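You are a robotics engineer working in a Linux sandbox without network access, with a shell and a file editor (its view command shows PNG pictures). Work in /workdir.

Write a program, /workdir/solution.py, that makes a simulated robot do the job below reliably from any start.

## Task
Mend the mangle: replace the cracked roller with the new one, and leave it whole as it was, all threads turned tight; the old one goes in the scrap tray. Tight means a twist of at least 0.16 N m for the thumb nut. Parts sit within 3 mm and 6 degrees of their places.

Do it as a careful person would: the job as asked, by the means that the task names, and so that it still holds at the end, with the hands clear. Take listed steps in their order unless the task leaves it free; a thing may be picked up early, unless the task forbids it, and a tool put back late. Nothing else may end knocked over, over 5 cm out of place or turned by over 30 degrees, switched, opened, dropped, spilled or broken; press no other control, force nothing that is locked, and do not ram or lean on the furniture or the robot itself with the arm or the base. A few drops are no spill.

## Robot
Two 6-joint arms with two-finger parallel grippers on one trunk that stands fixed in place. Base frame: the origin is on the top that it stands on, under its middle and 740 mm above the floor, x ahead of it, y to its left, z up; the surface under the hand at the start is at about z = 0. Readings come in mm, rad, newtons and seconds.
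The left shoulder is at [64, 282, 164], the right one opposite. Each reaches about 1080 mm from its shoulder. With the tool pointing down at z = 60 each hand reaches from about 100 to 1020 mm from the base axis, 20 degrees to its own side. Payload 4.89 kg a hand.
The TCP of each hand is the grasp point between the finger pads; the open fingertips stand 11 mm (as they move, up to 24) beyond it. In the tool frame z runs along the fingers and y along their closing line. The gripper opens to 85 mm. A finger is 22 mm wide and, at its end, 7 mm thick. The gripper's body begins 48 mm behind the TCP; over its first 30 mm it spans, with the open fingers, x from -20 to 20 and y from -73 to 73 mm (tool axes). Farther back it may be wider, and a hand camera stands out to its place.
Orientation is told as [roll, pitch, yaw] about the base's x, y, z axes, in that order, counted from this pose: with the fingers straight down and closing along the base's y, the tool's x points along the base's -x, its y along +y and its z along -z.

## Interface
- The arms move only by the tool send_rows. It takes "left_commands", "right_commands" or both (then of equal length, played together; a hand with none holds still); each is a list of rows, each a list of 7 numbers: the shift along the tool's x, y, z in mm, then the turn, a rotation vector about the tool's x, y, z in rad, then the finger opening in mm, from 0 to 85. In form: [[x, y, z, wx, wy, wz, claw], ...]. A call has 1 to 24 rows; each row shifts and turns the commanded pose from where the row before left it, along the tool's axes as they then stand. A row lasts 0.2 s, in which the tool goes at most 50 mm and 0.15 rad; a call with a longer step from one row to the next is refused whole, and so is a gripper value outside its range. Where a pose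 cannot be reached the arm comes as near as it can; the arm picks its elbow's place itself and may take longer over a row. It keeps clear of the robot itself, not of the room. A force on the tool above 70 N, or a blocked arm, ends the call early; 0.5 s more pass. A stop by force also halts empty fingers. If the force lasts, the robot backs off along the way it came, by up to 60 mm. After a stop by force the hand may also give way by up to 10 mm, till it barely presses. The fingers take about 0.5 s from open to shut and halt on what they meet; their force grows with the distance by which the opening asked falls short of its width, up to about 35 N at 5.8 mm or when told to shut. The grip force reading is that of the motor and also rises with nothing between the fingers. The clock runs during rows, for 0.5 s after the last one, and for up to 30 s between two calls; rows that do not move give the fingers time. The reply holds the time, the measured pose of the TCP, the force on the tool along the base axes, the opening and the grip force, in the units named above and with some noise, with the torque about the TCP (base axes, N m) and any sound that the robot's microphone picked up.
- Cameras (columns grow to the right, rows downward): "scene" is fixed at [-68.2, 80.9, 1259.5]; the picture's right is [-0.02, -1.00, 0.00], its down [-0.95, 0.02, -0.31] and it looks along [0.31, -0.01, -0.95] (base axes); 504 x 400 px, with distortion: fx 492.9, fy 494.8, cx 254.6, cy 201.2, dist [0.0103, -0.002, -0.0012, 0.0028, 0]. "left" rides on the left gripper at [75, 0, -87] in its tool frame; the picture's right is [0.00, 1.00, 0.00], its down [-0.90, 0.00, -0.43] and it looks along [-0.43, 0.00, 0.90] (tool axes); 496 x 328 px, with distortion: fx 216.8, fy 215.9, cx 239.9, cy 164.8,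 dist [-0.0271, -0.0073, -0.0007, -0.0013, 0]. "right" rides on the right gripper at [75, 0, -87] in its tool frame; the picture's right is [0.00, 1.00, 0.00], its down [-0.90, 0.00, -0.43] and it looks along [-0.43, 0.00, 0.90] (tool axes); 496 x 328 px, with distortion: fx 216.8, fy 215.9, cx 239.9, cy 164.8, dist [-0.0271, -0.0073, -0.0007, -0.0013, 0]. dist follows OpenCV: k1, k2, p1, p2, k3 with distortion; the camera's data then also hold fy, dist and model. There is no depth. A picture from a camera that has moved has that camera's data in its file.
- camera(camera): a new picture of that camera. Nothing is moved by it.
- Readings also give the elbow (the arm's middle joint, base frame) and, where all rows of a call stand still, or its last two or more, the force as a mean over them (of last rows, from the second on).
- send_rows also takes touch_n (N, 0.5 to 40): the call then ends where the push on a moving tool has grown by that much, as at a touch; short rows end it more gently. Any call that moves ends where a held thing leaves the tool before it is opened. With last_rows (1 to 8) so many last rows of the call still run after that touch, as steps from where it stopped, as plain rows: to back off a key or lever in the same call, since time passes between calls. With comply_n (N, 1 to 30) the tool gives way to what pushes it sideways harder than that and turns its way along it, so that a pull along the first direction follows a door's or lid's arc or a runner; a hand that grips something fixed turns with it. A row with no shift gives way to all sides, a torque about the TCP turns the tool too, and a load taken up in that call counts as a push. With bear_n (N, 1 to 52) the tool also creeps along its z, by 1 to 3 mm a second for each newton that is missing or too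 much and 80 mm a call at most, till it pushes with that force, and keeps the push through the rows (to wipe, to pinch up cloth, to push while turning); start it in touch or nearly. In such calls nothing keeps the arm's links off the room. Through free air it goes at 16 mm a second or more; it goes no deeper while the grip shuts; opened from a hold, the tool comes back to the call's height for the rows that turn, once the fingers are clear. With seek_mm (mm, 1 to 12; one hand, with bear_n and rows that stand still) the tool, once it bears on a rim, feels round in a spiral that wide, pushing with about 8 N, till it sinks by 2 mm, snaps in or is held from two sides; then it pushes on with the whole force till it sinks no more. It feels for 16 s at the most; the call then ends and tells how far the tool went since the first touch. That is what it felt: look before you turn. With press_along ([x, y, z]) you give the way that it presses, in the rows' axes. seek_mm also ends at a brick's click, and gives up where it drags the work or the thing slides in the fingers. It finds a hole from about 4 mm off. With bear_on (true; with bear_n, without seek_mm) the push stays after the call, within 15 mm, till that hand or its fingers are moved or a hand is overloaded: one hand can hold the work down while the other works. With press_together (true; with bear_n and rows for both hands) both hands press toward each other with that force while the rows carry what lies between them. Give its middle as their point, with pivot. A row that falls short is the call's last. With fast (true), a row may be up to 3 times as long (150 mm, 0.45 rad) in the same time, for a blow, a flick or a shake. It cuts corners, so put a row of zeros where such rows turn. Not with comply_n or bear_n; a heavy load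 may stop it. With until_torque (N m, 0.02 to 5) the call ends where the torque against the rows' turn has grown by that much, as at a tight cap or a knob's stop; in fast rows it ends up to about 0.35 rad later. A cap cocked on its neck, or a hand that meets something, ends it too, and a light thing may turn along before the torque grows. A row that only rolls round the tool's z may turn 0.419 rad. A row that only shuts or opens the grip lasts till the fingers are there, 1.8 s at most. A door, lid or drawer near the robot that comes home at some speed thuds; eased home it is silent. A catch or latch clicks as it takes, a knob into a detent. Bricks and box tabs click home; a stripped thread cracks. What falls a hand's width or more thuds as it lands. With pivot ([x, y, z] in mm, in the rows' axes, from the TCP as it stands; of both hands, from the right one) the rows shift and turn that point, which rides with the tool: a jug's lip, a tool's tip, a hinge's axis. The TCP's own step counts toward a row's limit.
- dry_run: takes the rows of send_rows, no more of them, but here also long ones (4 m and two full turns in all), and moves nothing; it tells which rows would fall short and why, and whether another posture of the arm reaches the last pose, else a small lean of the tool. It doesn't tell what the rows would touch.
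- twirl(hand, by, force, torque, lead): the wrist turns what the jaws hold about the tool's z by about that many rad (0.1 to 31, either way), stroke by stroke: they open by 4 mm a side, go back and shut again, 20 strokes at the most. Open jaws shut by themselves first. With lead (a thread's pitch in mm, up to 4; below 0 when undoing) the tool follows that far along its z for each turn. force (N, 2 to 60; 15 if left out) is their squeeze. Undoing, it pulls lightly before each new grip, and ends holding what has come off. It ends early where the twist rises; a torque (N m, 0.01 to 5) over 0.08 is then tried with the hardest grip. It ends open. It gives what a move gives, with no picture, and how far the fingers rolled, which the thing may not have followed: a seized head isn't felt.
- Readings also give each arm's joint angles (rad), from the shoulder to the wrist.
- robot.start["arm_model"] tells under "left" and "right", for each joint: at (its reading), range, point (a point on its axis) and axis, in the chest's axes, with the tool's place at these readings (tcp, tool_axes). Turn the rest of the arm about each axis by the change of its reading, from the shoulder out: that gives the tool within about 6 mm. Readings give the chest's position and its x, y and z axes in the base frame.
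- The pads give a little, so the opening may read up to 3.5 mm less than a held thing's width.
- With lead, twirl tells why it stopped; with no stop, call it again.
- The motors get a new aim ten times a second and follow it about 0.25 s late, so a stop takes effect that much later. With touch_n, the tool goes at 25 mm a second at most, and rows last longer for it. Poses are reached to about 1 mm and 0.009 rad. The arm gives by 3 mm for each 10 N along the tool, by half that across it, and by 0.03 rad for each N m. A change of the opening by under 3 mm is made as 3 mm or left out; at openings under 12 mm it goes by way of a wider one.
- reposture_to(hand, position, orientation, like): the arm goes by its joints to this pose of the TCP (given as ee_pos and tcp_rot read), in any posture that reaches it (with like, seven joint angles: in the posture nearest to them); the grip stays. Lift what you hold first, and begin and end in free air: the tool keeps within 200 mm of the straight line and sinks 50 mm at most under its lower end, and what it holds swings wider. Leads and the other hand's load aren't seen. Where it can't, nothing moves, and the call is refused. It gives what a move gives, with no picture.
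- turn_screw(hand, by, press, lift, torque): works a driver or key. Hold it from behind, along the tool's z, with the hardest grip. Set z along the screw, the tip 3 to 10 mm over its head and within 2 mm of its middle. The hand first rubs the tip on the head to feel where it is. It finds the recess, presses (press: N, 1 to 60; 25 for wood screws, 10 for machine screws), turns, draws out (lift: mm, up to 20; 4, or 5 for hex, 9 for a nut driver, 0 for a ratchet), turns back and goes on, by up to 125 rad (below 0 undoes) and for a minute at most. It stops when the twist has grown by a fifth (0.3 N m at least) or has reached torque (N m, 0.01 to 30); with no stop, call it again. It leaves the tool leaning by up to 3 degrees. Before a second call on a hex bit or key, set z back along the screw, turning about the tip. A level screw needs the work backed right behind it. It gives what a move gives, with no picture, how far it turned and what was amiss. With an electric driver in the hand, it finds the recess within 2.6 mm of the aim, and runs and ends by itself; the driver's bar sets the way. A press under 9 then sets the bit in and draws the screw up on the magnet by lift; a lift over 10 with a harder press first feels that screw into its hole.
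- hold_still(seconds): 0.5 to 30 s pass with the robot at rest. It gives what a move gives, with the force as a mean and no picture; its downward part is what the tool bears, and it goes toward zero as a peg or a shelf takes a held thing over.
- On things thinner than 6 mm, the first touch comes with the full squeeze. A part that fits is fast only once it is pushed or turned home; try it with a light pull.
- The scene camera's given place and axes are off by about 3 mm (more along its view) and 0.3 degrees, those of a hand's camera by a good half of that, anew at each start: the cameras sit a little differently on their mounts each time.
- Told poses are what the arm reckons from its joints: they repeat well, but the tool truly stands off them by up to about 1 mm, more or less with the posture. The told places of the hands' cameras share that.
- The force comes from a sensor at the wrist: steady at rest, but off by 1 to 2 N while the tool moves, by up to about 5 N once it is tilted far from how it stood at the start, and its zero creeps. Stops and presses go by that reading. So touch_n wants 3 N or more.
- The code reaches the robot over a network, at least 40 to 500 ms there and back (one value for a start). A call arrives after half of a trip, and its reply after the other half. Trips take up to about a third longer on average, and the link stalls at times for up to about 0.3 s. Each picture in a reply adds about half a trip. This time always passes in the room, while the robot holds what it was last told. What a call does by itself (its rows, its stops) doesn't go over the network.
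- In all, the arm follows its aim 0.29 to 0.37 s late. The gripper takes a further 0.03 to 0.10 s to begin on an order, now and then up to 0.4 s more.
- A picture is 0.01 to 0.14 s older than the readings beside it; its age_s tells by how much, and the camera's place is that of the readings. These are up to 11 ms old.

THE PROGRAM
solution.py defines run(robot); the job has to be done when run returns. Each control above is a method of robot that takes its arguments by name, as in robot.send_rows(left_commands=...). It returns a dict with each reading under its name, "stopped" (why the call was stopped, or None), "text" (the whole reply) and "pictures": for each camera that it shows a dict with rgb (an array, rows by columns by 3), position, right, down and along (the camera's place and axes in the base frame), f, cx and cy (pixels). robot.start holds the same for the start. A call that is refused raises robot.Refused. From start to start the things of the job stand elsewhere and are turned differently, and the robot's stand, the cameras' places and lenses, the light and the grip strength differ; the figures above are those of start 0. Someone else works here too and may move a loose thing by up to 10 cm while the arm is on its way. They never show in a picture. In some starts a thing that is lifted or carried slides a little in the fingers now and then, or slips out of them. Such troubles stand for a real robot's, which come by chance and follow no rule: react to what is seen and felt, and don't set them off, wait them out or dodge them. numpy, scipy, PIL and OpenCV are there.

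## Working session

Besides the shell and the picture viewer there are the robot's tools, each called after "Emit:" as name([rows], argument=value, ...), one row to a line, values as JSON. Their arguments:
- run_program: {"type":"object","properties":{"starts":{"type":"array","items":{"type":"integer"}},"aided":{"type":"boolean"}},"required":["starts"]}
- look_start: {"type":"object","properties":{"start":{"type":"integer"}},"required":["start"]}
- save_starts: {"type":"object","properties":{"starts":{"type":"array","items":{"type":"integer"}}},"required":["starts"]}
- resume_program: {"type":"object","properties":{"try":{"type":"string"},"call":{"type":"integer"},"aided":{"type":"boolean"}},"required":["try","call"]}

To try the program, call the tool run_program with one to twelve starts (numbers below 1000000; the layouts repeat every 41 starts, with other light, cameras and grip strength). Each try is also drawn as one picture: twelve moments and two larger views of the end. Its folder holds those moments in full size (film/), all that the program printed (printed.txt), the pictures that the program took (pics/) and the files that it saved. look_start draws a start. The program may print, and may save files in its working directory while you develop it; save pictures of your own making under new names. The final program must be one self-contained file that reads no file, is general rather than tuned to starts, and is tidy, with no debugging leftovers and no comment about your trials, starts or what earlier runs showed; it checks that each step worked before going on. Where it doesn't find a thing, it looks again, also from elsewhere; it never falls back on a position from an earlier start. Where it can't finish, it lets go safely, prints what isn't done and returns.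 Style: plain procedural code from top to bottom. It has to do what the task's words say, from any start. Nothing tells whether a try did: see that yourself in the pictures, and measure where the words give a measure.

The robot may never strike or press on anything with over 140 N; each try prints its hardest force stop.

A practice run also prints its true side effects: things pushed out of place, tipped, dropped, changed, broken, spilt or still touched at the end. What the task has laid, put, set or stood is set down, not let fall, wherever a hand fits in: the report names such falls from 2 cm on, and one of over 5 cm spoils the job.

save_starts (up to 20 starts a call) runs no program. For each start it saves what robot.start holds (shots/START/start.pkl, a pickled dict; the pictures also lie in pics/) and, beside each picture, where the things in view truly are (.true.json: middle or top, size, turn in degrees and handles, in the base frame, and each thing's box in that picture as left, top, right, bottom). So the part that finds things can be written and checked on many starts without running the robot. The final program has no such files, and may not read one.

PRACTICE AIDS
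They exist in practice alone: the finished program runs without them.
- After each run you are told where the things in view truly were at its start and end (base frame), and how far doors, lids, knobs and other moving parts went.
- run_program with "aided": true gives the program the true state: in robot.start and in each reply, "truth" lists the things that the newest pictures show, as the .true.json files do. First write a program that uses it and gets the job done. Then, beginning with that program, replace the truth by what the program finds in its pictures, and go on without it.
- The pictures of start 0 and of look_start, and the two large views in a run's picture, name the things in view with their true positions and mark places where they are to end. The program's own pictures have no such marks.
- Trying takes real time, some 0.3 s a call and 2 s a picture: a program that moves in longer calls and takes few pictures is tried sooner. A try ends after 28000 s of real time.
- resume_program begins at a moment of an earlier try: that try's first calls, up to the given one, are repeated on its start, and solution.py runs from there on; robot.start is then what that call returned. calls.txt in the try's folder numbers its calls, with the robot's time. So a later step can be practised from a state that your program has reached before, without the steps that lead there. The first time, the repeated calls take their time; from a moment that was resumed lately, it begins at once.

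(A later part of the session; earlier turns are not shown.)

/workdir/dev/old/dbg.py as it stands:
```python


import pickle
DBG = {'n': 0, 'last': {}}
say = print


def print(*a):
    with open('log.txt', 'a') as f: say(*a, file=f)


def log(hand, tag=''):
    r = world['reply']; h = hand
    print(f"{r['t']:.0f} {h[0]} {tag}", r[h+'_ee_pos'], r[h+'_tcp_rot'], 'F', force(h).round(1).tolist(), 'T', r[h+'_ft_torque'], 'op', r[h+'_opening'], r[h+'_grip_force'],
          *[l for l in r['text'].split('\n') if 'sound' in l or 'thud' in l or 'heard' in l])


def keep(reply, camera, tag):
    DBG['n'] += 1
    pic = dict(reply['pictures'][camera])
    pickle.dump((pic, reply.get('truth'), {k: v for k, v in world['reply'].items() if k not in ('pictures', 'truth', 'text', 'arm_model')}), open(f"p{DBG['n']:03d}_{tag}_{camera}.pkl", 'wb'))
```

```bash
cd /workdir/dev && cat plan.py look.py
```

```text
# ---------------------------------------------------------------- what stands where

def add_thing(kind, name, seat=None):
    """A thing is at 'seat', 'mangle' (lying on it), 'table' or 'tray'; or at None while held or not found."""
    thing = dict(KINDS[kind], kind=kind, name=name, seat=seat, pose=seat, at='seat' if seat else None)
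    world['things'].append(thing)
    return thing


def is_long(thing):
    return thing['size'][0] > 100


def half_height(thing, R):
    return np.abs(R[2]) @ thing['size'] / 2


def top(solid):
    centre, R, half = solid
    return centre[2] + np.abs(R[2]) @ half


def solids(thing):
    p, R = thing['pose']
    return [box(p + R @ centre, R, size) for centre, size in thing['model']['boxes']]


def known_boxes(*left_out):
    return world['fixed'] + [solid for thing in world['things'] if thing['at'] and thing['name'] not in left_out
                             for solid in solids(thing)]


def mangle_boxes(crank_sides):
    """The mangle's plate, lower roller and crank, and on either side its foot, post, bracket and rod."""
    pieces = [(0, 0, 6, 110, 282, PLATE_TOP), (0, 0, 88, 44, 186, 44)]
    for side in crank_sides:
        pieces += [(0, side * 175, 88, 20, 30, 24), (0, side * 195, 48, 36, 70, 36)]
    for side in (-1, 1):
        pieces += [(0, side * BLOCK_V, 28, 90, 18, 56), (0, side * BLOCK_V, 110, 60, 18, 110),
                   (0, side * 128, 105, 24, 44, 26), (0, side * ROD_V, 170, 8, 8, 120)]
    return [box(on_mangle(*piece[:3]), spin(Z * world['yaw']), piece[3:]) for piece in pieces]


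def filling(thing):
    """Spheres that fill a thing, in its own axes."""
    spheres = []
    for centre, size in thing['model']['boxes']:
        radius = min(size) / 2
        grid = [np.linspace(-reach, reach, int(np.ceil(reach / 9)) + 1) for reach in np.array(size) / 2 - radius]
        spheres += [(*np.add(centre, point), radius) for point in itertools.product(*grid)]
    return np.array(spheres)


def carried_spheres(load):
    """The held thing in the tool's axes, as it was taken and as it may slide."""
    spheres = placed(filling(load['thing']), load['offset'], load['turn'])
    return np.vstack([spheres, spheres + (0, 0, 10, 0)])


# ---------------------------------------------------------------- travelling

def least_room(hand, poses, jaw, stacked, carried=None):
    return min(clearance(hand, *pose, jaw, stacked, carried)
               for start, goal in zip(poses, poses[1:]) for pose in path(hand, start, goal, 20))


def route(hand, p, R, jaw):
    """Poses that lead up, across and down again, no higher than needed; None if there is no clear way."""
    start, goal, jaw_now = world['aim'][hand], (p, R), world['jaw'][hand]
    around = stack(known_boxes()), carried_spheres(world['load']) if world['load'] else None
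    leaving = max(0, 5 - clearance(hand, *start, jaw_now, *around))
    arriving = max(0, 5 - clearance(hand, *goal, jaw, *around))
    best, best_merit = None, -10.0
    for height, bulge in itertools.product(np.arange(max(min(start[0][2], p[2]), 140), 660, 25), (0, 130)):
        raised, over = [(np.r_[q[:2], max(q[2], height)], Q) for q, Q in (start, goal)]
        halves = path(hand, raised, over, 20)
        middle = halves[len(halves) // 2]
        across = [raised, (middle[0] + bulge * X, middle[1]), over] if bulge else [raised, over]
        merit = min(least_room(hand, across, jaw, *around) - 15, 5) - (height + bulge) / 200
        if merit > best_merit:
            upright = min(least_room(hand, [start, raised], jaw_now, *around) + leaving,
                          least_room(hand, [over, goal], jaw, *around) + arriving)
            merit -= 3 * max(0, 4 - upright)
            if merit > best_merit:
                best, best_merit = across, merit
        if best_merit > 5 - height / 200:
            break
    return best


def stand_by(hand):
    if world['busy'] == hand:
        if not (travel(hand, *ready_pose(hand), 85) and move(hand, *standby_pose(hand))):
            raise Stuck(f'the {hand} hand cannot get clear')
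        world['busy'] = None


def travel(hand, p, R, jaw=None):
    """Take a hand to a pose while the other one stands by. Returns whether it arrived."""
    if world['busy'] != hand:
        stand_by(other(hand))
        world['busy'] = hand
        move(hand, *ready_pose(hand))
    jaw = world['jaw'][hand] if jaw is None else jaw
    poses = route(hand, p, R, jaw)
    return bool(poses and move(hand, *poses[0]) and all(move(hand, *pose, jaw) for pose in poses[1:])
                and move_exactly(hand, p, R, jaw))


# ---------------------------------------------------------------- choosing grasps and places

def parking(thing):
    """Free places on the table (cost, foot, yaw), the near and roomy ones first."""
    new_roller = [(centre, R, half + 45) for rival in world['things'] if rival['kind'] == 'new roller'
                  and rival['at'] == 'table' and rival is not thing for centre, R, half in solids(rival)]
    stacked = stack(known_boxes(thing['name']) + new_roller + world['blocked'])
    (_, right), (far, left) = world['table']
    reach = max(thing['size'][0] / 2 - 18, 0)
    footprint = np.array([(x, 0, 20, 20) for x in np.linspace(-reach, reach, int(reach / 12) + 1)])
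    places = []
    for yaw in world['yaw'] + np.array([0, PI / 2]):
        R = spin(Z * yaw)
        for x, y in itertools.product(np.arange(230, far - 90, 30), np.arange(right + 200, left - 200, 30)):
            foot = np.array([x, y, 0])
            room = gap(placed(footprint, foot, R), stacked)
            if room > 45:
                cost = (apart(foot, thing['pose'][0]) + apart(foot, thing['seat'][0])) / 200 - min(room, 65) / 30
                places += [(cost, foot, yaw), (cost, foot, yaw - PI)]
    places.sort(key=lambda place: place[0])
    return [(0, foot, yaw) for _, foot, yaw in places[:600]]


def places_for(thing, goal):
    """The ways (cost, foot, the tool's yaw) to set a thing down at its 'seat', in the 'tray' or on the 'table'."""
    if goal == 'table':
        return parking(thing)
    p, R = thing['seat'] if goal == 'seat' else world['tray']['pose']
    foot = np.r_[p[:2], p[2] - thing['size'][2] / 2 if goal == 'seat' else TRAY_FLOOR]
    turns = (0, PI, PI / 2, -PI / 2) if thing['kind'] == 'nut' else (0, PI)
    return [(0 if is_long(thing) or not turn else 2, foot, bearing(R[:, 0]) + turn) for turn in turns]


def choose_place(hand, load, goal, places):
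    """The cheapest of the places that the hand can reach with this load: its cost, and the thing's pose there."""
    thing = load['thing']
    stacked, carried = stack(known_boxes(thing['name'])), carried_spheres(load)
    best = None
    for cost, foot, yaw in places:
        tool = tool_axes(yaw, load['pitch'])
        R = tool @ load['level']
        centre = foot + half_height(thing, R) * Z
        p = centre - tool @ load['offset']
        if goal == 'seat':
            room = clearance(hand, p + (thing['free'] + 12) * Z, tool, 32, stacked, carried) + 8
            cost += 3 * (thing['kind'] in ('block', 'yoke') and R[:, 0] @ thing['seat'][1][:, 0] < 0)
        else:
            room = min([clearance(hand, p - back * tool[:, 2], tool, load['jaw'], stacked) for back in (0, 45)]
                       + [clearance(hand, p + up * Z, tool, 32, stacked, carried) for up in (60, 130, 200)])
        if goal == 'table' and room > 12:
            room = clearance(world['main'], centre + thing['grip'] * Z, tool_axes(yaw), load['jaw'], stacked)
        if room > (12 if goal == 'table' else 3) and (best is None or cost < best[0]):
            best = cost, (centre, R)
            if cost == 0:
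                break
    return best


def grasp_styles(thing, goal):
    """Ways to take a thing (cost, hand, yaw, pitch, roll, shift along it, spare opening), cheapest first."""
    R, kind = thing['pose'][1], thing['kind']
    flat, seated = abs(R[2, 2]) > 0.7, thing['at'] == 'seat'
    plain = seated or goal == 'seat'
    hands = (world['main'],) if seated or (plain and kind != 'new roller') else HANDS
    count = 12 if kind == 'nut' and flat else 4 if kind == 'block' and flat and not plain else 2
    yaws = bearing(R[:, 0] if flat or is_long(thing) else R[:, 2]) + np.arange(count) * 2 * PI / count
    pitches = (0,) if plain else (0, 0.35, -0.35, PI / 4, -PI / 4)
    rolls = (0, 0.2, -0.2, 0.4, -0.4, 0.6, -0.6) if 'roller' in kind and not seated else (0,)
    shifts = (0,) if seated or not is_long(thing) else (0, 15, -15) if plain else (0, 15, -15, 35, -35, 55, -55)
    styles = []
    for hand, yaw, pitch, roll, shift, spare in itertools.product(hands, yaws, pitches, rolls, shifts, (16, 10)):
        turn = abs(wrap(yaw - bearing(R[:, 0] if seated else -world['aim'][hand][1][:, 0])))
        cost = (hand != world['main']) + turn / 3 + 5 * abs(pitch) + 8 * abs(roll) + abs(shift) / 7 + (16 - spare) / 3
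        if R[2, 2] < 0.7:
            cost += 0 if rights_it(thing, yaw, pitch) else 15
        styles.append((cost, hand, yaw, pitch, roll, shift, spare))
    return sorted(styles)


def rights_it(thing, yaw, pitch):
    """Whether a thing taken at this pitch, and set down at the opposite one, comes a quarter turn nearer upright."""
    up = thing['pose'][1][:, 2]
    return abs(pitch) > 0.7 and (spin(-2 * pitch * heading(yaw + PI / 2)) @ up)[2] > up[2] + 0.5


def make_grasp(thing, hand, yaw, pitch, roll, shift, spare):
    """The tool's pose for a style of grasp, and how the thing will then sit in the hand."""
    centre, R = thing['pose']
    floor = centre[2] - half_height(thing, R)
    banked = spin(roll * heading(yaw))
    tool = banked @ tool_axes(yaw, pitch)
    if 'roller' in thing['kind'] or (thing['kind'] == 'nut' and abs(R[2, 2]) > 0.7):
        R = banked @ spin(Z * yaw) @ (UPRIGHT if R[2, 2] > 0 else UPSIDE_DOWN)
    width = np.abs(tool[:, 1] @ R) @ thing['size']
    depth = thing['grip'] if R[2, 2] > 0.7 and not pitch else min(thing['grip'], 16.5)
    p = centre + shift * heading(yaw) - depth * tool[:, 2]
    p[2] += max(0, floor + 2.5 - min(lowest(hand_spheres(p, tool, jaw)[:8]) for jaw in (width, width + spare)))
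    return dict(thing=thing, hand=hand, p=p, R=tool, width=width, jaw=width + spare, floor=floor,
                offset=(centre - p) @ tool, turn=tool.T @ R, level=tool.T @ R,
                pitch=-pitch if rights_it(thing, yaw, pitch) else pitch)


def way_out(grasp, stacked):
    """Shifts that take a grasped thing into the open: straight up, or first to one side. None if neither is clear."""
    thing = grasp['thing']
    if thing['at'] == 'seat':
        return [(thing['free'] + 2) * Z]
    carried = placed(filling(thing), grasp['offset'], grasp['turn'])
    best, best_room = None, -1.0
    for aside in [ORIGIN] + [far * heading(yaw) for far in (40, 90) for yaw in np.arange(8) * PI / 4]:
        shifts = [13 * Z, 13 * Z + aside, 45 * Z + aside]
        poses = [(grasp['p'] + shift, grasp['R']) for shift in shifts + [240 * Z + aside]]
        room = min(least_room(grasp['hand'], poses, grasp['width'], stacked, carried), 8) - np.linalg.norm(aside) / 30
        if room > best_room:
            best, best_room = shifts if aside.any() else shifts[2:], room
        if best_room > 6:
            break
    return best


def plan(thing, goal, failed):
    """The best grasp that takes a thing to a goal, or None. Styles that have failed are put last."""
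    R = thing['pose'][1]
    if goal == 'seat' and R[2, 2] < 0.7:
        return None
    floor = thing['pose'][0][2] - half_height(thing, R)
    stacked = stack([solid for solid in known_boxes(thing['name']) if top(solid) > floor + 3])
    places = places_for(thing, goal)
    backs = (45,) if thing['at'] == 'seat' else (0, 20, 45, 110)
    best, best_merit = None, -np.inf
    for cost, hand, *style in grasp_styles(thing, goal):
        if 14 - cost <= best_merit:
            break
        grasp = make_grasp(thing, hand, *style)
        p, tool = grasp['p'], grasp['R']
        cost += 4 * sum(hand == tried['hand'] and np.linalg.norm(p - tried['p']) < 6
                        and np.abs(tool - tried['R']).max() < 0.15 for tried in failed)
        room = 14
        for back in backs:
            if room > max(2, best_merit + cost):
                room = min(room, clearance(hand, p - back * tool[:, 2], tool, grasp['jaw'], stacked))
        if room > max(2, best_merit + cost):
            grasp['way'] = way_out(grasp, stacked)
            place = grasp['way'] and choose_place(hand, grasp, goal, places)
            if place and room - cost - place[0] > best_merit:
                best, best_merit = dict(grasp, goal=goal), room - cost - place[0]
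    return best


# ---------------------------------------------------------------- looking for things

def look(hand):
    picture = world['robot'].camera(camera=hand)['pictures'][hand]
    return make_view(picture, hand, measured(hand), reading(hand, 'opening'))


def tour(near):
    """Views from all over the table, beginning near a point."""
    stops = sorted(itertools.product((230, 430, 600), (-640, -320, 0, 320, 640)), key=lambda stop: apart(near, stop))
    for turned, (x, y) in itertools.product((False, True), stops):
        p, R = np.array([x, y, 400.0]), tool_axes(-np.copysign(PI / 2, y) * turned)
        for hand in HANDS[::-1] if y > 0 else HANDS:
            if clearance(hand, p, R, 85, stack(known_boxes())) > 20 and travel(hand, p, R, 85):
                yield look(hand)
                break


def hiding(thing, floor=0.0):
    """Boxes for what could be taken for the thing, or stand in front of it."""
    boxes = known_boxes(thing['name'], 'the scrap tray', 'the cradle' if thing['kind'] == 'new roller' else '')
    return [(centre, R, half + 1.5) for centre, R, half in boxes if top((centre, R, half)) > floor + PLATE_TOP]


def make_out(thing, views, least, **where):
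    """The pose at which a large thing's colour shows best. While it shows too little, more views are taken."""
    hidden = hiding(thing, where.get('floor', 0))
    found = [entry for view in views for entry in search(view, thing, hidden, **where)]
    more = tour(world['origin'])
    while not any(score > least for score, _ in found):
        view = next(more, None)
        if view is None:
            raise Stuck(f"{thing['name']} is not to be found")
        views.append(view)
        found = search(view, thing, hidden, **where)
    return max(found, key=lambda entry: entry[0])[1]


def look_down_on(p, yaw, lowest_height=190):
    """A close view of a point, from where the hand has room and as little as may be stands in the way."""
    stacked = stack(known_boxes())
    screens = stack([solid for solid in known_boxes() if top(solid) > p[2] + 45] + world['fixed'][:1])
    options = []
    for hand, eighths, height, back in itertools.product(HANDS, range(8), (0, 70, 150), (0, 70, 140)):
        turn = yaw + eighths * PI / 4
        q, R = p + (lowest_height + height) * Z - back * heading(turn), tool_axes(turn)
        ray = np.c_[np.linspace(p + 12 * Z, q + R @ world['mount'][hand][0], 16), np.linspace(16, 4, 16)]
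        cost = height / 30 + back / 30 + (0, 1.5, 0.7, 1.5)[eighths % 4] - min(gap(ray[1:], screens), 5)
        cost += abs(wrap(turn - bearing(-world['aim'][hand][1][:, 0]))) / 5 + 2 * (hand != world['main'])
        options.append((cost, hand, q, R))
    for _, hand, q, R in sorted(options, key=lambda option: option[0]):
        if clearance(hand, q, R, 85, stacked) > 15 and travel(hand, q, R, 85):
            return look(hand)
    return None


def ledges():
    """Boxes on which a small thing may come to lie: the mangle's plate, the tray's floor and the yoke."""
    p, R = world['tray']['pose']
    return [world['fixed'][0], box(np.r_[p[:2], 0], R, (272, 107, 2 * TRAY_FLOOR))] + [
        solids(thing)[0] for thing in world['things'] if thing['kind'] == 'yoke' and thing['at'] == 'seat']


def floor_under(p):
    return max([0] + [top((centre, R, half)) for centre, R, half in ledges()
                      if (np.abs((p - centre) @ R) < half)[:2].all() and top((centre, R, half)) < p[2] + 10])


def sight(view, thing, near):
    """The pose near a point at which the thing's colours and outline fit a close view best, or None."""
    floors = [0] + [top(ledge) for ledge in ledges()
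                    if not is_long(thing) and gap(np.array([[*near[:2], top(ledge), 0]]), stack([ledge])) < 100]
    best, best_merit = None, 0.0
    for floor in floors:
        for score, pose in search(view, thing, hiding(thing, floor), near, 150, floor)[:7]:
            if score > 0.4:
                pose, share = fit_thing([view], thing, pose, 6, 6 if is_long(thing) else 0, 0.3)
                merit = share + 0.2 * score - apart(pose[0], near) / 2000
                if share > thing['share'] and merit > best_merit and (is_long(thing) or floor_under(pose[0]) == floor):
                    best, best_merit = pose, merit
    return best


def examine(thing, near):
    """Look closely for a thing near a point, until it is seen at rest right under the hand."""
    before = thing['pose'][1]
    aim, yaw = np.r_[near[:2], 10], bearing(before[:, 0])
    for _ in range(4):
        view = look_down_on(aim, yaw)
        pose = view and sight(view, thing, aim)
        if not pose:
            return False
        p, R = pose
        if apart(p, aim) < 15:
            break
        aim, yaw = p, bearing(R[:, 0]) if is_long(thing) else yaw
    if R[2, 2] > 0.7 and R[:, 0] @ before[:, 0] < 0:
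        R = spin(Z * PI) @ R
    thing.update(pose=(p, R), view=view, at='table' if p[2] < 60 else 'mangle')
    return True


def find(thing):
    """Find a loose thing: where it was last, else anywhere on the table."""
    last = thing['pose'][0]
    thing['at'] = None
    if examine(thing, last):
        return
    seen = []
    for view in tour(last):
        for score, (p, _) in search(view, thing, hiding(thing))[:4]:
            if score > 0.45 and sum(apart(p, q) < 25 for q in seen) < 2:
                seen.append(p)
                if examine(thing, p):
                    return
    raise Stuck(f"{thing['name']} is not to be found")


def find_tray():
    tray = world['tray']
    view = look_down_on(tray['pose'][0], bearing(tray['pose'][1][:, 1]), 300)
    tray['pose'] = make_out(tray, [view] if view else [], 0.5)


def find_rod(p):
    """Where a seated nut's middle is, measured from right above it."""
    hand, R = world['main'], tool_axes(world['yaw'])
    for attempt in range(5):
        if not travel(hand, p + (43.5 + 20 * (attempt == 2)) * Z, R, 46):
            break
        view = look(hand)
        (q, _), share = max((fit_pose([view], NUT_DISC, (p + (dx, dy, 0), UPRIGHT), np.array([4, 4, 0, 0, 0, 0]))
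                             for dx, dy in itertools.product((-8, -4, 0, 4, 8), repeat=2)), key=lambda fit: fit[1])
        if share > 0.28:
            if apart(p, q) < 1.5:
                return q
            p = q
    raise Stuck('a thumb nut is not to be seen on the mangle')


def place_mangle(first, second, crank_sides):
    """Set the mangle's frame from its two rods, with u pointing away from the robot."""
    world['origin'] = (first + second) / 2 * (1, 1, 0)
    world['yaw'] = bearing(second - first) % PI - PI / 2
    world['fixed'] = mangle_boxes(crank_sides) + world['room']


def survey():
    """Find the table, the mangle and what stands round it. Returns the mangle's parts by name."""
    views = []
    for hand in HANDS[::-1]:
        if not travel(hand, *ready_pose(hand), 85):
            raise Stuck('the table cannot be surveyed')
        picture = world['robot'].camera(camera=hand)['pictures'][hand]
        calibrate(hand, picture)
        views.append(make_view(picture, hand, measured(hand), 85))
    world['table'] = table_bounds(views)
    world['room'].append(box((world['table'][1, 0] + 50, 0, 500), UPRIGHT, (100, 3000, 1000)))
    p = make_out(dict(KINDS['plate'], kind='plate', name='the mangle'), views, 0.3)[0]
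    yoke = dict(KINDS['yoke'], kind='yoke', name='the yoke', rests=(UPRIGHT,))
    p, R = make_out(yoke, views, 0.6, near=p, radius=70, floor=YOKE_Z - 8)
    place_mangle(p - ROD_V * R[:, 0], p + ROD_V * R[:, 0], (-1, 1))
    world['main'] = max(HANDS, key=lambda hand: min(clearance(hand, on_mangle(0, v, 260), tool_axes(0), 46, stack(
        world['room'])) for v in (-ROD_V, 0, ROD_V)).clip(None, 25) - (hand == 'left'))
    view = look_down_on(p, world['yaw'], 210)
    if view:
        views.append(view)
        p, R = make_out(yoke, [view], 0.6, near=p, radius=50, floor=YOKE_Z - 8)
        p, R = fit_thing([view], yoke, (p, R), 6, 0, 0.05)[0]
    handles = [sum(sample(shares(view, 'wood', 'brass'), project(view, on_mangle(0, side * v, 48)))
                   for view in views for v in range(185, 225, 5)) for side in (-1, 1)]
    crank_sides = (-1,) if handles[0] > handles[1] else (1,)
    world['room'] += leaflet_boxes(views)
    place_mangle(p - ROD_V * R[:, 0], p + ROD_V * R[:, 0], crank_sides)
    rods = [find_rod(on_mangle(0, side * ROD_V, NUT_Z)) for side in (-1, 1)]
    if abs(apart(*rods) - 2 * ROD_V) > 3:
        raise Stuck('the thumb nuts do not stand as on this mangle')
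    place_mangle(*rods, crank_sides)

    across, along = spin(Z * world['yaw']), spin(Z * (world['yaw'] + PI / 2))
    for side, word, rod in zip((-1, 1), ('right', 'left'), rods):
        add_thing('nut', f'the {word} nut', (np.r_[rod[:2], LOOSE_NUT_Z], across))
        add_thing('block', f'the {word} block', (on_mangle(0, side * BLOCK_V, BLOCK_Z), along * (side, side, 1)))
    add_thing('yoke', 'the yoke', (on_mangle(0, 0, YOKE_Z), along))
    old = add_thing('old roller', 'the cracked roller', (on_mangle(0, 0, ROLLER_Z), along))
    world['tray'], new = add_thing('tray', 'the scrap tray'), add_thing('new roller', 'the new roller')
    for thing in (world['tray'], new):
        thing.update(pose=make_out(thing, views, 0.62), at='table')
    new['seat'] = old['seat']
    cradle = add_thing('cradle', 'the cradle')
    for score, pose in sorted((entry for view in views for entry in search(view, cradle, hiding(cradle))),
                              key=lambda entry: entry[0]):
        if score > 0.7:
            cradle.update(pose=pose, at='table')
    return {thing['name']: thing for thing in world['things']}
```

```bash
cd /workdir/dev && cat job.py dbg.py
```

```text
# ---------------------------------------------------------------- taking and setting down

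def take(grasp):
    """Grip a thing and lift it into the open. Returns whether it is held."""
    thing, hand, p, R = grasp['thing'], grasp['hand'], grasp['p'], grasp['R']
    slanted = R[2, 2] > -0.99
    if not (travel(hand, p - (110 if slanted else 45) * R[:, 2], R, grasp['jaw']) and move_exactly(hand, p - 45 * R[:, 2])):
        return False
    if thing['at'] != 'seat':
        view = look(hand)
        pose = fit_thing([view, thing['view']], thing, thing['pose'], 3, 3 * is_long(thing), 0.1, (5, 4, 3, 2, 2))[0]
        pose, share = fit_thing([view], thing, pose, 0.5, 0, 0.01, (2, 2))
        if share < 0.2:
            return False
        turned = np.eye(3) if thing['kind'] == 'nut' else pose[1] @ thing['pose'][1].T
        p, R = pose[0] + turned @ (p - thing['pose'][0]), turned @ R
        thing['pose'] = pose
        move_exactly(hand, p - 45 * R[:, 2], R)
    above = p - 45 * R[:, 2]
    if not move(hand, p, step=5, touch_n=7):
        if np.linalg.norm(measured(hand)[0] - p) > 4:
            move(hand, above, step=15)
            return False
        move(hand, measured(hand)[0] + 3 * Z)
    set_jaw(hand, 0)
    if abs(reading(hand, 'opening') + 0.7 - grasp['width']) < 3.5:
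        p, R = measured(hand)
        was_at, thing['at'] = thing['at'], None
        world['load'] = dict(grasp, offset=grasp['offset'] + (grasp['p'][2] - p[2]) * R[2] * (was_at == 'seat'))
        start = world['aim'][hand][0]
        if all(move(hand, start + shift, step=5, touch_n=25) for shift in grasp['way']):
            return True
        move(hand, start, step=5, touch_n=8)
        world['load'], thing['at'] = None, was_at
    set_jaw(hand, grasp['jaw'])
    move(hand, above, step=15)
    return False


def check_hold(hand):
    """Measure how the thing sits between the fingers now."""
    load = world['load']
    thing, (p, R), view = load['thing'], measured(hand), look(hand)
    slack = np.array([0, 0.3, 4, 0, 0.05, 0.01] if is_long(thing) else [2, 0.3, 4, 0, 0.005, 0.005])
    (q, Q), share = max((fit_pose([view], thing['model'], (p + R @ load['offset'] - slide * Z, R @ load['turn']), slack)
                         for slide in (0, -5, 5, 10, 15)), key=lambda fit: fit[1])
    if share > 0.3:
        load['offset'] = (q - p) @ R - thing['bias']
        if is_long(thing):
            load['turn'] = R.T @ Q


def held_centre(hand):
    p, R = measured(hand)
    return p + R @ world['load']['offset']


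def fit_in(hand, centre, R):
    """Lower the held thing into its seat. Returns whether it has come down all the way."""
    load = world['load']
    for attempt, (du, dv) in enumerate([(0, 0), (0, 0), (1, 0), (-1, 0), (0, 1), (0, -1)]):
        check_hold(hand)
        tool = R @ load['turn'].T
        p = centre + 1.2 * (du * R[:, 1] + dv * R[:, 0]) - tool @ load['offset']
        above = p + load['thing']['free'] * Z
        move_exactly(hand, above, tool)
        touched = not move(hand, p - 6 * Z, step=5, touch_n=8 + 2 * attempt)
        if touched and 2.5 < held_centre(hand)[2] - centre[2] < 14:
            check_hold(hand)
        if touched and held_centre(hand)[2] - centre[2] > 2.5:
            send(hand, still_rows(0), bear_n=10, seek_mm=4)
        if touched and abs(held_centre(hand)[2] - centre[2]) < 3:
            return True
        move(hand, world['aim'][hand][0] * (1, 1, 0) + above * Z, step=10)
    return False


def lay_down(hand, centre, R):
    """Lower the held thing until it is borne. Returns whether that was at the height expected."""
    load = world['load']
    p = centre - R @ load['level'].T @ load['offset']
    touched = not move(hand, p - 8 * Z, step=4, touch_n=5)
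    if touched and measured(hand)[0][2] - p[2] < 18:
        return True
    world['blocked'].append(box(centre, R, load['thing']['size']))
    move(hand, p + 60 * Z, step=15)
    return False


def release(hand, at):
    load, world['load'] = world['load'], None
    p, R = measured(hand)
    thing = load['thing']
    thing.update(at=at, pose=thing['seat'] if at == 'seat' else (p + R @ load['offset'], R @ load['level']))
    set_jaw(hand, load['jaw'])
    move(hand, p - 45 * R[:, 2], step=15)


def put(hand, goal):
    """Set the held thing down at its goal or, failing that, on the table."""
    load = world['load']
    thing = load['thing']
    for goal in (goal, 'table', 'table', 'table'):
        place = choose_place(hand, load, goal, places_for(thing, goal))
        if place:
            centre, R = place[1]
            tool = R @ load['level'].T
            hover = thing['free'] + 12 if goal == 'seat' else 40
            if not travel(hand, centre - tool @ load['offset'] + hover * Z, tool):
                world['blocked'].append(box(centre, R, thing['size']))
            elif (fit_in if goal == 'seat' else lay_down)(hand, centre, R):
                release(hand, goal)
                return
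    raise Stuck(f"there is no place for {thing['name']}")


def note_drop():
    """Let what has slipped out come to rest, and note where to look for it."""
    load, world['load'] = world['load'], None
    thing, hand = load['thing'], load['hand']
    p, R = measured(hand)
    centre = p + R @ load['offset']
    if apart(centre, thing['seat'][0]) < 8 and centre[2] > thing['seat'][0][2] - 10:
        thing.update(at='seat', pose=thing['seat'])
    else:
        thing.update(at=None, pose=(centre, R @ load['level']))
    world['robot'].hold_still(seconds=4)
    set_jaw(hand, load['jaw'])
    move(hand, p - 30 * R[:, 2], step=15)


def lies_in_tray(roller):
    find_tray()
    find(roller)
    (p, R), (centre, axes) = roller['pose'], world['tray']['pose']
    ends = (np.array([p - 110 * R[:, 0], p + 110 * R[:, 0]]) - centre) @ axes
    return p[2] < 35 and (np.abs(ends[:, :2]) < (140, 50)).all()


def bring(thing, goal):
    """Take a thing from wherever it is to its 'seat', the 'tray' or a free place on the 'table'."""
    failed = []
    for _ in range(12):
        if goal == 'tray':
            find_tray()
        if thing['at'] != 'seat':
            find(thing)
        if thing['at'] == goal == 'table':
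            return
        grasp = plan(thing, goal, failed) or plan(thing, 'table', failed)
        if grasp is None:
            raise Stuck(f"{thing['name']} lies where it cannot be taken")
        try:
            if take(grasp):
                failed = []
                put(grasp['hand'], grasp['goal'])
                if thing['at'] == goal and (goal != 'tray' or lies_in_tray(thing)):
                    return
            else:
                failed.append(grasp)
                if len(failed) > 1:
                    thing['at'] = None
        except Dropped:
            note_drop()
    raise Stuck(f"{thing['name']} could not be brought to the {goal}")


# ---------------------------------------------------------------- the threads

def go_to_nut(nut, height):
    """Put the open fingers round a nut on its rod."""
    hand, p = world['main'], np.r_[nut['seat'][0][:2], height + nut['grip']]
    if not (travel(hand, p + 25 * Z, tool_axes(world['yaw']), 46) and move(hand, p, step=5, touch_n=7)):
        raise Stuck(f"{nut['name']} cannot be reached")
    return hand


def regrip(hand, nut, roll, height):
    """Open, roll the wrist to this angle, and grip the nut again squarely on its rod."""
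    send(hand, still_rows(40, 1) + roll_rows(roll - wrist_roll(hand), 40) + still_rows(40))
    world['aim'][hand] = measured(hand)
    move_exactly(hand, np.r_[nut['seat'][0][:2], height + nut['grip']], tool_axes(bearing(-measured(hand)[1][:, 0])))
    idle = force(hand)
    set_jaw(hand, 0)
    if not 24 < reading(hand, 'opening') < 33:
        raise Stuck(f"{nut['name']} is not on its rod")
    return idle


def leave_nut(hand):
    send(hand, still_rows(46) + roll_rows(np.clip(wrist_roll(hand), -2.5, 2.5) - wrist_roll(hand), 46))
    move(hand, world['aim'][hand][0] + 25 * Z, step=15)


def unscrew(nut):
    """Turn a nut back, stroke by stroke, until it follows a light pull."""
    hand, height, stroke = go_to_nut(nut, NUT_Z), NUT_Z, 5.8
    rise = stroke / (2 * PI) * THREAD_PITCH
    for _ in range(14):
        idle = regrip(hand, nut, stroke / 2, height)
        send(hand, roll_rows(-stroke, 0, -rise) + [[0, 0, -2.5, 0, 0, 0, 0]] + still_rows(0, 3))
        free = idle[2] - force(hand)[2] < 2.5
        send(hand, [[0, 0, 2.5, 0, 0, 0, 0]])
        height = min(height + rise, LOOSE_NUT_Z)
        if free and height > LOOSE_NUT_Z - 2:
            leave_nut(hand)
            return
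    raise Stuck(f"{nut['name']} does not come off its thread")


def twist_home(hand, nut):
    """Turn a seated nut on in small steps until it stands fast. Returns the greatest twist that it bore."""
    if wrist_roll(hand) > 1.4:
        regrip(hand, nut, wrist_roll(hand) - PI, NUT_Z)
    send(hand, roll_rows(-0.02, 0) + still_rows(0))
    idle, greatest = reading(hand, 'ft_torque')[2], 0.0
    for _ in range(60):
        send(hand, roll_rows(0.025, 0) + still_rows(0, 1))
        greatest = max(greatest, reading(hand, 'ft_torque')[2] - max(idle, 0))
        if greatest > FINAL_TWIST:
            break
    return greatest


def tighten(nut):
    """Run a loose nut down its thread and turn it tight. Returns the twist reached."""
    hand, height, stroke = go_to_nut(nut, LOOSE_NUT_Z), LOOSE_NUT_Z, 1.75 * PI
    fall = stroke / (2 * PI) * THREAD_PITCH
    for count in range(16):
        regrip(hand, nut, -2.9, height)
        rows = [[0, 0, 1.0 * (count == 0), 0, 0, 0, 0]] + roll_rows(stroke, 0, fall)
        if not send(hand, rows, until_torque=0.15):
            twist = twist_home(hand, nut)
            if twist > 1.5 * TIGHT_TWIST:
                leave_nut(hand)
                return twist
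        height = max(height - fall, NUT_Z)
    raise Stuck(f"{nut['name']} does not turn tight")


# ---------------------------------------------------------------- the job

def let_go():
    """Set down what is held, as gently as can be, and take the hands away."""
    hand = world['load'] and world['load']['hand']
    try:
        if hand:
            put(hand, 'table')
    except Stuck:
        move(hand, world['aim'][hand][0] * (1, 1, 0), step=5, touch_n=5)
        release(hand, 'table')
    for hand in HANDS:
        if world['aim'][hand][0][2] < 300:
            move(hand, world['aim'][hand][0] + 40 * Z, jaw=max(world['jaw'][hand], 46), step=10)
            move(hand, np.r_[world['aim'][hand][0][:2], 400])


def begin(robot):
    world.update(robot=robot, reply=robot.start, main=HANDS[0], busy=None, load=None, things=[], blocked=[], origin=300 * X)
    world['aim'] = {hand: measured(hand) for hand in HANDS}
    world['jaw'] = {hand: 85 for hand in HANDS}
    world['mount'] = {hand: CAMERA_MOUNT for hand in HANDS}
    world['shoulder'] = {hand: np.add(robot.start['chest position'], robot.start['arm_model'][hand]['point'][0])
                         for hand in HANDS}
    world['feet'] = np.array([(*world['shoulder'][hand][:2], z, 78) for hand in HANDS for z in (0, 50, 100, 160)])
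    world['resting'] = {hand: arm_posture(hand, *standby_pose(hand))[2] for hand in HANDS}
    world['fixed'] = world['room'] = [box(*solid) for solid in MAST]


def run(robot):
    begin(robot)
    nuts, blocks = ['the right nut', 'the left nut'], ['the right block', 'the left block']
    steps = [step for nut in nuts for step in ((nut, 'unscrewed'), (nut, 'table'))]
    steps += [(name, 'table') for name in ['the yoke'] + blocks] + [('the cracked roller', 'tray')]
    steps += [(name, 'seat') for name in ['the new roller'] + blocks + ['the yoke']]
    steps += [step for nut in nuts for step in ((nut, 'seat'), (nut, 'tightened'))]
    try:
        for hand in sorted(HANDS, key=lambda hand: abs(world['aim'][hand][0][1])):
            move(hand, *ready_pose(hand), 85)
        for hand in HANDS:
            move(hand, *standby_pose(hand))
        things = survey()
        while steps:
            name, goal = steps[0]
            if goal == 'unscrewed':
                unscrew(things[name])
            elif goal == 'tightened':
                print(f'{name} is tight at {tighten(things[name]):.2f} N m')
            else:
                bring(things[name], goal)
            steps.pop(0)
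        for hand in HANDS:
            stand_by(hand)
        print('The mangle is mended.')
    except (Stuck, robot.Refused) as trouble:
        print(f'Stopped: {trouble}. Not done: ' + ', '.join(f'{name} ({goal})' for name, goal in steps))
        try:
            let_go()
        except (Stuck, Dropped, robot.Refused) as trouble:
            print(f'The hands could not be cleared: {trouble}')


# ======== debugging wrappers (never in the final file)
import pickle, time, traceback, functools
np.set_printoptions(suppress=True, linewidth=200, precision=1)
DBG = {'n': 0, 'truth': None, 'last': {}}
say = print
TRUE_NAME = {'nut': 'thumb nut', 'block': 'bearing block', 'yoke': 'yoke bar', 'old roller': 'cracked roller', 'new roller': 'new roller', 'tray': 'scrap tray', 'cradle': 'roller cradle'}


def log(*a):
    with open('log.txt', 'a') as f: say(f"{world['reply']['t']:.0f}", *a, file=f)


def print(*a):
    log(*a); say(*a)


def state(hand):
    r = world['reply']; h = hand
    return f"{h[0]} {r[h+'_ee_pos']} {r[h+'_tcp_rot']} F{force(h).round(1).tolist()} T{r[h+'_ft_torque']} op {r[h+'_opening']} " + ' '.join(l for l in r['text'].split('\n') if 'heard' in l)


class Spy:
    def __init__(s, robot): s.r = robot
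    def __getattr__(s, n): return getattr(s.r, n)
    def camera(s, camera):
        r = s.r.camera(camera=camera); DBG['n'] += 1; DBG['truth'] = r.get('truth')
        tag = '-'.join(f.name for f in traceback.extract_stack()[-6:-1] if f.name not in ('look', 'inner', 'look_down_on', '_look'))[-40:]
        pickle.dump((dict(r['pictures'][camera]), r.get('truth'), {k: v for k, v in world['reply'].items() if k not in ('pictures', 'truth', 'text', 'arm_model')}), open(f"p{DBG['n']:03d}_{tag.split('-')[-1].replace('_', '')}_{camera}.pkl", 'wb'))
        return r


def true_near(thing, p):
    c = [t for t in DBG['truth'] or [] if t['name'] == TRUE_NAME.get(thing['kind'])]
    return min(c, key=lambda t: np.linalg.norm(np.array(t['centre']) - p)) if c else None


def versus(thing, pose):
    t = true_near(thing, pose[0])
    s = f"{pose[0]} yaw {np.degrees(bearing(pose[1][:, 0])):.1f} up {pose[1][2].round(1)}"
    return s + (f" | err {pose[0] - t['centre']} tyaw {t['yaw']} tilt {t['tilt']}" if t else ' | no truth')


def wrap_with(name, after=None, before=None):
    f = globals()[name]
    def inner(*a, **k):
        if before: before(*a, **k)
        t0 = time.process_time(); r = f(*a, **k); DBG['dt'] = time.process_time() - t0
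        if after: after(r, *a, **k)
        return r
    globals()[name] = inner


def _send(r, hand, rows, **o):
    if not r or o.get('seek_mm') or 'heard' in world['reply']['text']:
        log('  STOP' if not r else '  note', o, (world['reply']['stopped'] or 'none')[:90], state(hand))
        if o.get('seek_mm') or not world['reply']['stopped'] and not r: log('   TEXT', world['reply']['text'].split('chest axes')[-1][60:500].replace('\n', ' / '))


def _plan(g, thing, goal, failed):
    if not g: log('plan', thing['name'], goal, 'NONE', f"{DBG['dt']:.1f}s"); return
    e = Rotation.from_matrix(g['R'] @ np.diag([-1., 1, -1])).as_euler('xyz', degrees=True)
    log('plan', thing['name'], goal, g['hand'], g['p'], e, 'jaw', round(g['jaw']), 'off', g['offset'], 'way', [w.round().tolist() for w in g['way']], f"{DBG['dt']:.1f}s")


def _hold(r, hand):
    l = world['load']; p, R = measured(hand); t = true_near(l['thing'], p)
    log(f"  hold p{DBG['n']}", l['thing']['kind'], l['offset'], 'tilt', np.degrees(Rotation.from_matrix(l['level'].T @ l['turn']).as_rotvec()), 'err', (l['offset'] - (t['centre'] - p) @ R) if t else None)


wrap_with('send', _send)
wrap_with('plan', _plan)
wrap_with('check_hold', _hold)
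wrap_with('sight', lambda r, view, thing, near: log(f"  sight p{DBG['n']}", thing['name'], near, '->', versus(thing, r) if r else f'None {true_near(thing, near)}', f"{DBG['dt']:.1f}s"))
wrap_with('make_out', lambda r, thing, *a, **k: log(f"  make_out p{DBG['n']}", thing['name'], versus(thing, r)))
wrap_with('find_rod', lambda r, p: log(f"  rod p{DBG['n']}", p, '->', r))
wrap_with('take', lambda r, g: log(f"  take p{DBG['n']}", r, versus(g['thing'], g['thing']['pose']) if g['thing']['pose'] is not g['thing']['seat'] else '', state(g['hand'])))
wrap_with('route', lambda r, hand, p, R, jaw: (r is None or len(r) > 2 or DBG['dt'] > 1.5) and log('  route', hand, world['aim'][hand][0], p, r and [q[0] for q in r], f"{DBG['dt']:.1f}s"))
wrap_with('fit_in', lambda r, hand, c, R: log('  fit_in', r, held_centre(hand) - c))
wrap_with('lay_down', lambda r, hand, c, R: log('  lay_down', r, c, held_centre(hand) - c))
wrap_with('bring', before=lambda t, g: log('== bring', t['name'], g))
wrap_with('unscrew', lambda r, n: log('== unscrewed', n['name']))
wrap_with('regrip', lambda r, hand, nut, roll, h: log('  regrip', round(h, 1), r, state(hand)))
wrap_with('twist_home', lambda r, hand, nut: log('  twist', r, state(hand)))
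wrap_with('note_drop', before=lambda: (log('DROPPED', world['load']['thing']['name'], state(world['load']['hand'])), say('DROPPED', world['load']['thing']['name'])))
wrap_with('survey', lambda r: log('survey', world['origin'], round(world['yaw'], 4), world['main'], 'table', world['table'].tolist(), 'crank', world['fixed'][3][0], 'room', [b[0] for b in world['room']], {n: t['pose'] and t['pose'][0] for n, t in r.items() if t['at'] != 'seat'}))
_run = run


def run(robot):
    try: _run(Spy(robot))
    except Exception:
        log(traceback.format_exc()); say(traceback.format_exc()[-900:])
```

```bash
cd /workdir/runs && ls; ls 017_start0 | head -50; cat 017_start0/log.txt | cut -c1-260
```

```text
002_start1
005_start0
006_start0
007_start0
008_start0
009_start0
010_start0
011_start0
012_start0
015_start1
015_start14
015_start33
015_start5
016_start10
016_start11
016_start12
016_start13
016_start15
016_start17
016_start19
016_start2
016_start3
016_start4
016_start6
016_start8
017_start0
017_start32
017_start39
calls.txt
film
film.png
log.txt
p001_survey_left.pkl
p002_survey_right.pkl
p003_survey_right.pkl
p004_findrod_right.pkl
p005_findrod_right.pkl
p006_findrod_right.pkl
p007_findrod_right.pkl
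p008_examine_right.pkl
p009_tour_right.pkl
p010_examine_right.pkl
p011_examine_right.pkl
p012_tour_right.pkl
p013_tour_right.pkl
p014_tour_right.pkl
p015_tour_right.pkl
p016_tour_right.pkl
p017_examine_right.pkl
p018_tour_left.pkl
p019_tour_left.pkl
p020_tour_left.pkl
p021_tour_right.pkl
p022_examine_right.pkl
p023_examine_right.pkl
p024_examine_right.pkl
p025_tour_right.pkl
p026_tour_right.pkl
p027_tour_left.pkl
p028_examine_right.pkl
p029_tour_left.pkl
p030_examine_right.pkl
p031_tour_left.pkl
p032_tour_right.pkl
p033_tour_right.pkl
p034_tour_right.pkl
p035_examine_right.pkl
p036_examine_right.pkl
pics
printed.txt
solution.py
38   make_out p2 the mangle [271.3   9.2   6. ] yaw 110.4 up [0. 0. 1.] | no truth
38   make_out p2 the yoke [297.9  49.6 201. ] yaw 88.4 up [0. 0. 1.] | err [ 0.9 -0.4  0. ] tyaw -90.0 tilt 2
46   make_out p3 the yoke [297.6  55.5 201. ] yaw -90.0 up [0. 0. 1.] | err [0.6 5.5 0. ] tyaw -90.0 tilt 2
59   rod p5 [296.1 -78.4 217. ] -> [297.9 -87.3 217. ]
72   rod p7 [296.4 195.6 217. ] -> [298.1 186.6 217. ]
72   make_out p7 the scrap tray [ 317.5 -297.1   15. ] yaw 178.4 up [0. 0. 1.] | no truth
72   make_out p7 the new roller [225.1 234.6  21. ] yaw -156.9 up [0. 0. 1.] | err [-1.9 -2.4  0. ] tyaw 23.0 tilt 0
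72 survey [298.   49.6   0. ] -0.0005 right table [[128.649522496722, -742.749512697762], [748.5402760055097, 845.2996643293712]] crank [ 297.9 -145.4   48. ] room [array([-15.,   0.,  60.]), array([-108.,    0.,  560.]), array([798.5,   0. , 500. ]), array([4
87   regrip 217.0 [ 0.2 -0.4 -0.3] r [298.0, -87.4, 235.5] [0.0, -0.003, -2.278] F[0.2, -0.3, -0.0] T[0.02, -0.01, 0.02] op 30.0 
100   regrip 218.2 [ 0.1 -0.4 -0.1] r [297.7, -87.5, 236.7] [-0.005, 0.0, -2.283] F[0.0, 2.0, 0.1] T[0.04, 0.08, 0.02] op 29.6 
117   regrip 219.3 [ 0.1 -0.7  0.1] r [297.8, -87.5, 238.1] [-0.002, -0.002, -2.276] F[-0.7, 0.2, 0.4] T[0.1, 0.0, 0.02] op 29.2 
132   regrip 220.5 [ 0.3 -0.3  0.3] r [298.5, -86.7, 240.0] [0.0, 0.0, -2.288] F[-0.5, -1.0, 0.7] T[0.04, -0.04, 0.02] op 28.9 
147   regrip 221.6 [-0.2 -0.3 -0. ] r [298.0, -87.1, 240.7] [-0.002, 0.0, -2.287] F[-2.2, 0.7, 0.7] T[0.04, 0.01, 0.02] op 29.6 
162   regrip 222.8 [ 0.2 -0.3  0. ] r [297.2, -87.9, 241.6] [0.002, 0.0, -2.286] F[0.8, 0.3, 0.6] T[0.06, -0.11, 0.04] op 29.6 
177   regrip 223.9 [ 0.1 -0.3  0.1] r [297.9, -87.3, 242.5] [0.002, 0.008, -2.283] F[1.4, -2.2, 0.3] T[-0.01, 0.06, 0.0] op 28.1 
185 == unscrewed the right nut
185 == bring the right nut table
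185 plan the right nut table right [297.9 -87.3 243.5] [ 0.  0. -0.] jaw 45 off [ 0.   0.  18.5] way [[0.0, 0.0, 24.0]] 0.0s
201 DROPPED the right nut r [298.1, -87.0, 268.3] [-0.002, 0.007, -0.002] F[-0.2, -0.5, -0.3] T[0.09, -0.03, 0.01] op 0.0 
208 plan the right nut table right [297.9 -87.3 243.5] [ 0.  0. -0.] jaw 45 off [ 0.   0.  18.5] way [[0.0, 0.0, 24.0]] 0.0s
219   take p7 True  r [297.8, -87.8, 267.4] [0.0, -0.004, -0.002] F[0.0, -0.2, -0.6] T[0.05, -0.01, 0.0] op 30.0 
221 DROPPED the right nut r [297.7, -88.0, 289.8] [0.0, -0.004, -0.002] F[0.4, -0.4, -0.1] T[0.07, 0.06, 0.01] op 0.0 heard: thud
228 plan the right nut table right [297.9 -87.3 243.5] [ 0.  0. -0.] jaw 45 off [ 0.   0.  18.5] way [[0.0, 0.0, 24.0]] 0.0s
241   take p7 False  r [297.7, -87.4, 288.3] [0.002, -0.003, -0.002] F[0.2, 0.2, -0.1] T[-0.03, 0.02, 0.01] op 45.1 
241 plan the right nut table right [297.9 -87.3 243.5] [  0.   0. -30.] jaw 45 off [ 0.   0.  18.5] way [[0.0, 0.0, 24.0]] 0.0s
256   take p7 False  r [297.9, -87.5, 288.4] [0.003, 0.004, -0.52] F[0.3, -0.4, -0.5] T[0.07, 0.04, 0.01] op 45.1 
263   sight p8 the right nut [297.9 -87.3  10. ] -> None {'name': 'thumb nut', 'centre': [396.0, -238.0, 14.0], 'size': [30.0, 30.0, 16.0], 'yaw': 140.0, 'tilt': 90, 'foot_top_z': [-6.0, 33.0]} 0.3s
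276   sight p10 the right nut [ 396.7 -242.6   10. ] -> None {'name': 'thumb nut', 'centre': [396.0, -238.0, 14.0], 'size': [30.0, 30.0, 16.0], 'yaw': 140.0, 'tilt': 90, 'foot_top_z': [-6.0, 33.0]} 0.3s
280   sight p11 the right nut [ 401.2 -242.1   10. ] -> None {'name': 'thumb nut', 'centre': [396.0, -238.0, 14.0], 'size': [30.0, 30.0, 16.0], 'yaw': 140.0, 'tilt': 90, 'foot_top_z': [-6.0, 33.0]} 0.3s
324   sight p17 the right nut [ 466.  -278.7   10. ] -> None {'name': 'thumb nut', 'centre': [396.0, -238.0, 14.0], 'size': [30.0, 30.0, 16.0], 'yaw': 140.0, 'tilt': 90, 'foot_top_z': [-6.0, 33.0]} 0.3s
379   route right [ 230.1 -640.3  400.1] [ 172.4 -147.7  200. ] [array([ 230.1, -640.3,  400.1]), array([ 330.2, -384.9,  296.3]), array([ 172.4, -147.7,  200. ])] 0.2s
389   sight p22 the right nut [ 172.4 -147.7   10. ] -> None {'name': 'thumb nut', 'centre': [396.0, -238.0, 14.0], 'size': [30.0, 30.0, 16.0], 'yaw': 140.0, 'tilt': 90, 'foot_top_z': [-6.0, 33.0]} 0.1s
395   sight p23 the right nut [ 182.5 -144.4   10. ] -> None {'name': 'thumb nut', 'centre': [396.0, -238.0, 14.0], 'size': [30.0, 30.0, 16.0], 'yaw': 140.0, 'tilt': 90, 'foot_top_z': [-6.0, 33.0]} 0.1s
401   sight p24 the right nut [ 157.4 -146.6   10. ] -> None {'name': 'thumb nut', 'centre': [396.0, -238.0, 14.0], 'size': [30.0, 30.0, 16.0], 'yaw': 140.0, 'tilt': 90, 'foot_top_z': [-6.0, 33.0]} 0.1s
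464   sight p28 the right nut [126.3 227.   10. ] -> None {'name': 'thumb nut', 'centre': [298.0, 187.0, 217.0], 'size': [30.0, 30.0, 16.0], 'yaw': -90.0, 'tilt': 0, 'foot_top_z': [209.0, 225.0]} 0.1s
511   sight p30 the right nut [259.2 369.8  10. ] -> None {'name': 'thumb nut', 'centre': [298.0, 187.0, 217.0], 'size': [30.0, 30.0, 16.0], 'yaw': -90.0, 'tilt': 0, 'foot_top_z': [209.0, 225.0]} 0.1s
576   route right [ 229.6 -321.   399.9] [-126.7 -365.8  200. ] None 0.1s
576   route right [ 229.6 -321.   399.9] [-106.2 -316.3  200. ] None 0.2s
576   route right [ 229.6 -321.   399.9] [-196.7 -365.8  200. ] None 0.2s
576   route right [ 229.6 -321.   399.9] [-126.7 -365.8  270. ] None 0.1s
576   route right [ 229.6 -321.   399.9] [-155.7 -464.8  200. ] None 0.2s
576   route right [ 229.6 -321.   399.9] [-155.6 -266.8  200. ] None 0.3s
576   route right [ 229.6 -321.   399.9] [-106.2 -316.3  270. ] None 0.1s
576   route right [ 229.6 -321.   399.9] [-196.7 -365.8  270. ] None 0.2s
576   route right [ 229.6 -321.   399.9] [-126.7 -365.8  350. ] None 0.1s
576   route right [ 229.6 -321.   399.9] [-155.7 -464.8  270. ] None 0.2s
576   route right [ 229.6 -321.   399.9] [-155.6 -266.8  270. ] None 0.2s
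576   route right [ 229.6 -321.   399.9] [-106.2 -316.3  350. ] None 0.1s
576   route right [ 229.6 -321.   399.9] [-196.7 -365.8  350. ] None 0.1s
576   route right [ 229.6 -321.   399.9] [-155.7 -464.8  350. ] None 0.2s
576   route right [ 229.6 -321.   399.9] [-155.6 -266.8  350. ] None 0.2s
576   route right [ 229.6 -321.   399.9] [-103.2 -298.1  200. ] None 0.2s
576   route right [ 229.6 -321.   399.9] [ -33.2 -228.1  200. ] [array([ 229.6, -321. ,  399.9]), array([ 228.2, -274.6,  312.4]), array([ -33.2, -228.1,  225. ])] 0.2s
590   sight p35 the right nut [ -33.2 -298.1   10. ] -> None {'name': 'thumb nut', 'centre': [396.0, -238.0, 14.0], 'size': [30.0, 30.0, 16.0], 'yaw': 140.0, 'tilt': 90, 'foot_top_z': [-6.0, 33.0]} 0.1s
599   sight p36 the right nut [ -60.7 -365.4   10. ] -> None {'name': 'thumb nut', 'centre': [396.0, -238.0, 14.0], 'size': [30.0, 30.0, 16.0], 'yaw': 140.0, 'tilt': 90, 'foot_top_z': [-6.0, 33.0]} 0.2s
599   route right [-130.2 -366.5  200. ] [ 430. -320.  400.] None 0.3s
599   route right [-130.2 -366.5  200. ] [600.   0. 400.] None 0.6s
599   route right [-130.2 -366.5  200. ] [ 320. -260.  480.] None 0.3s
599 Stopped: the right hand cannot get clear. Not done: the right nut (table), the left nut (unscrewed), the left nut (table), the yoke (table), the right block (table), the left block (table), the cracked roller (tray), the new roller (seat), the right block 
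```

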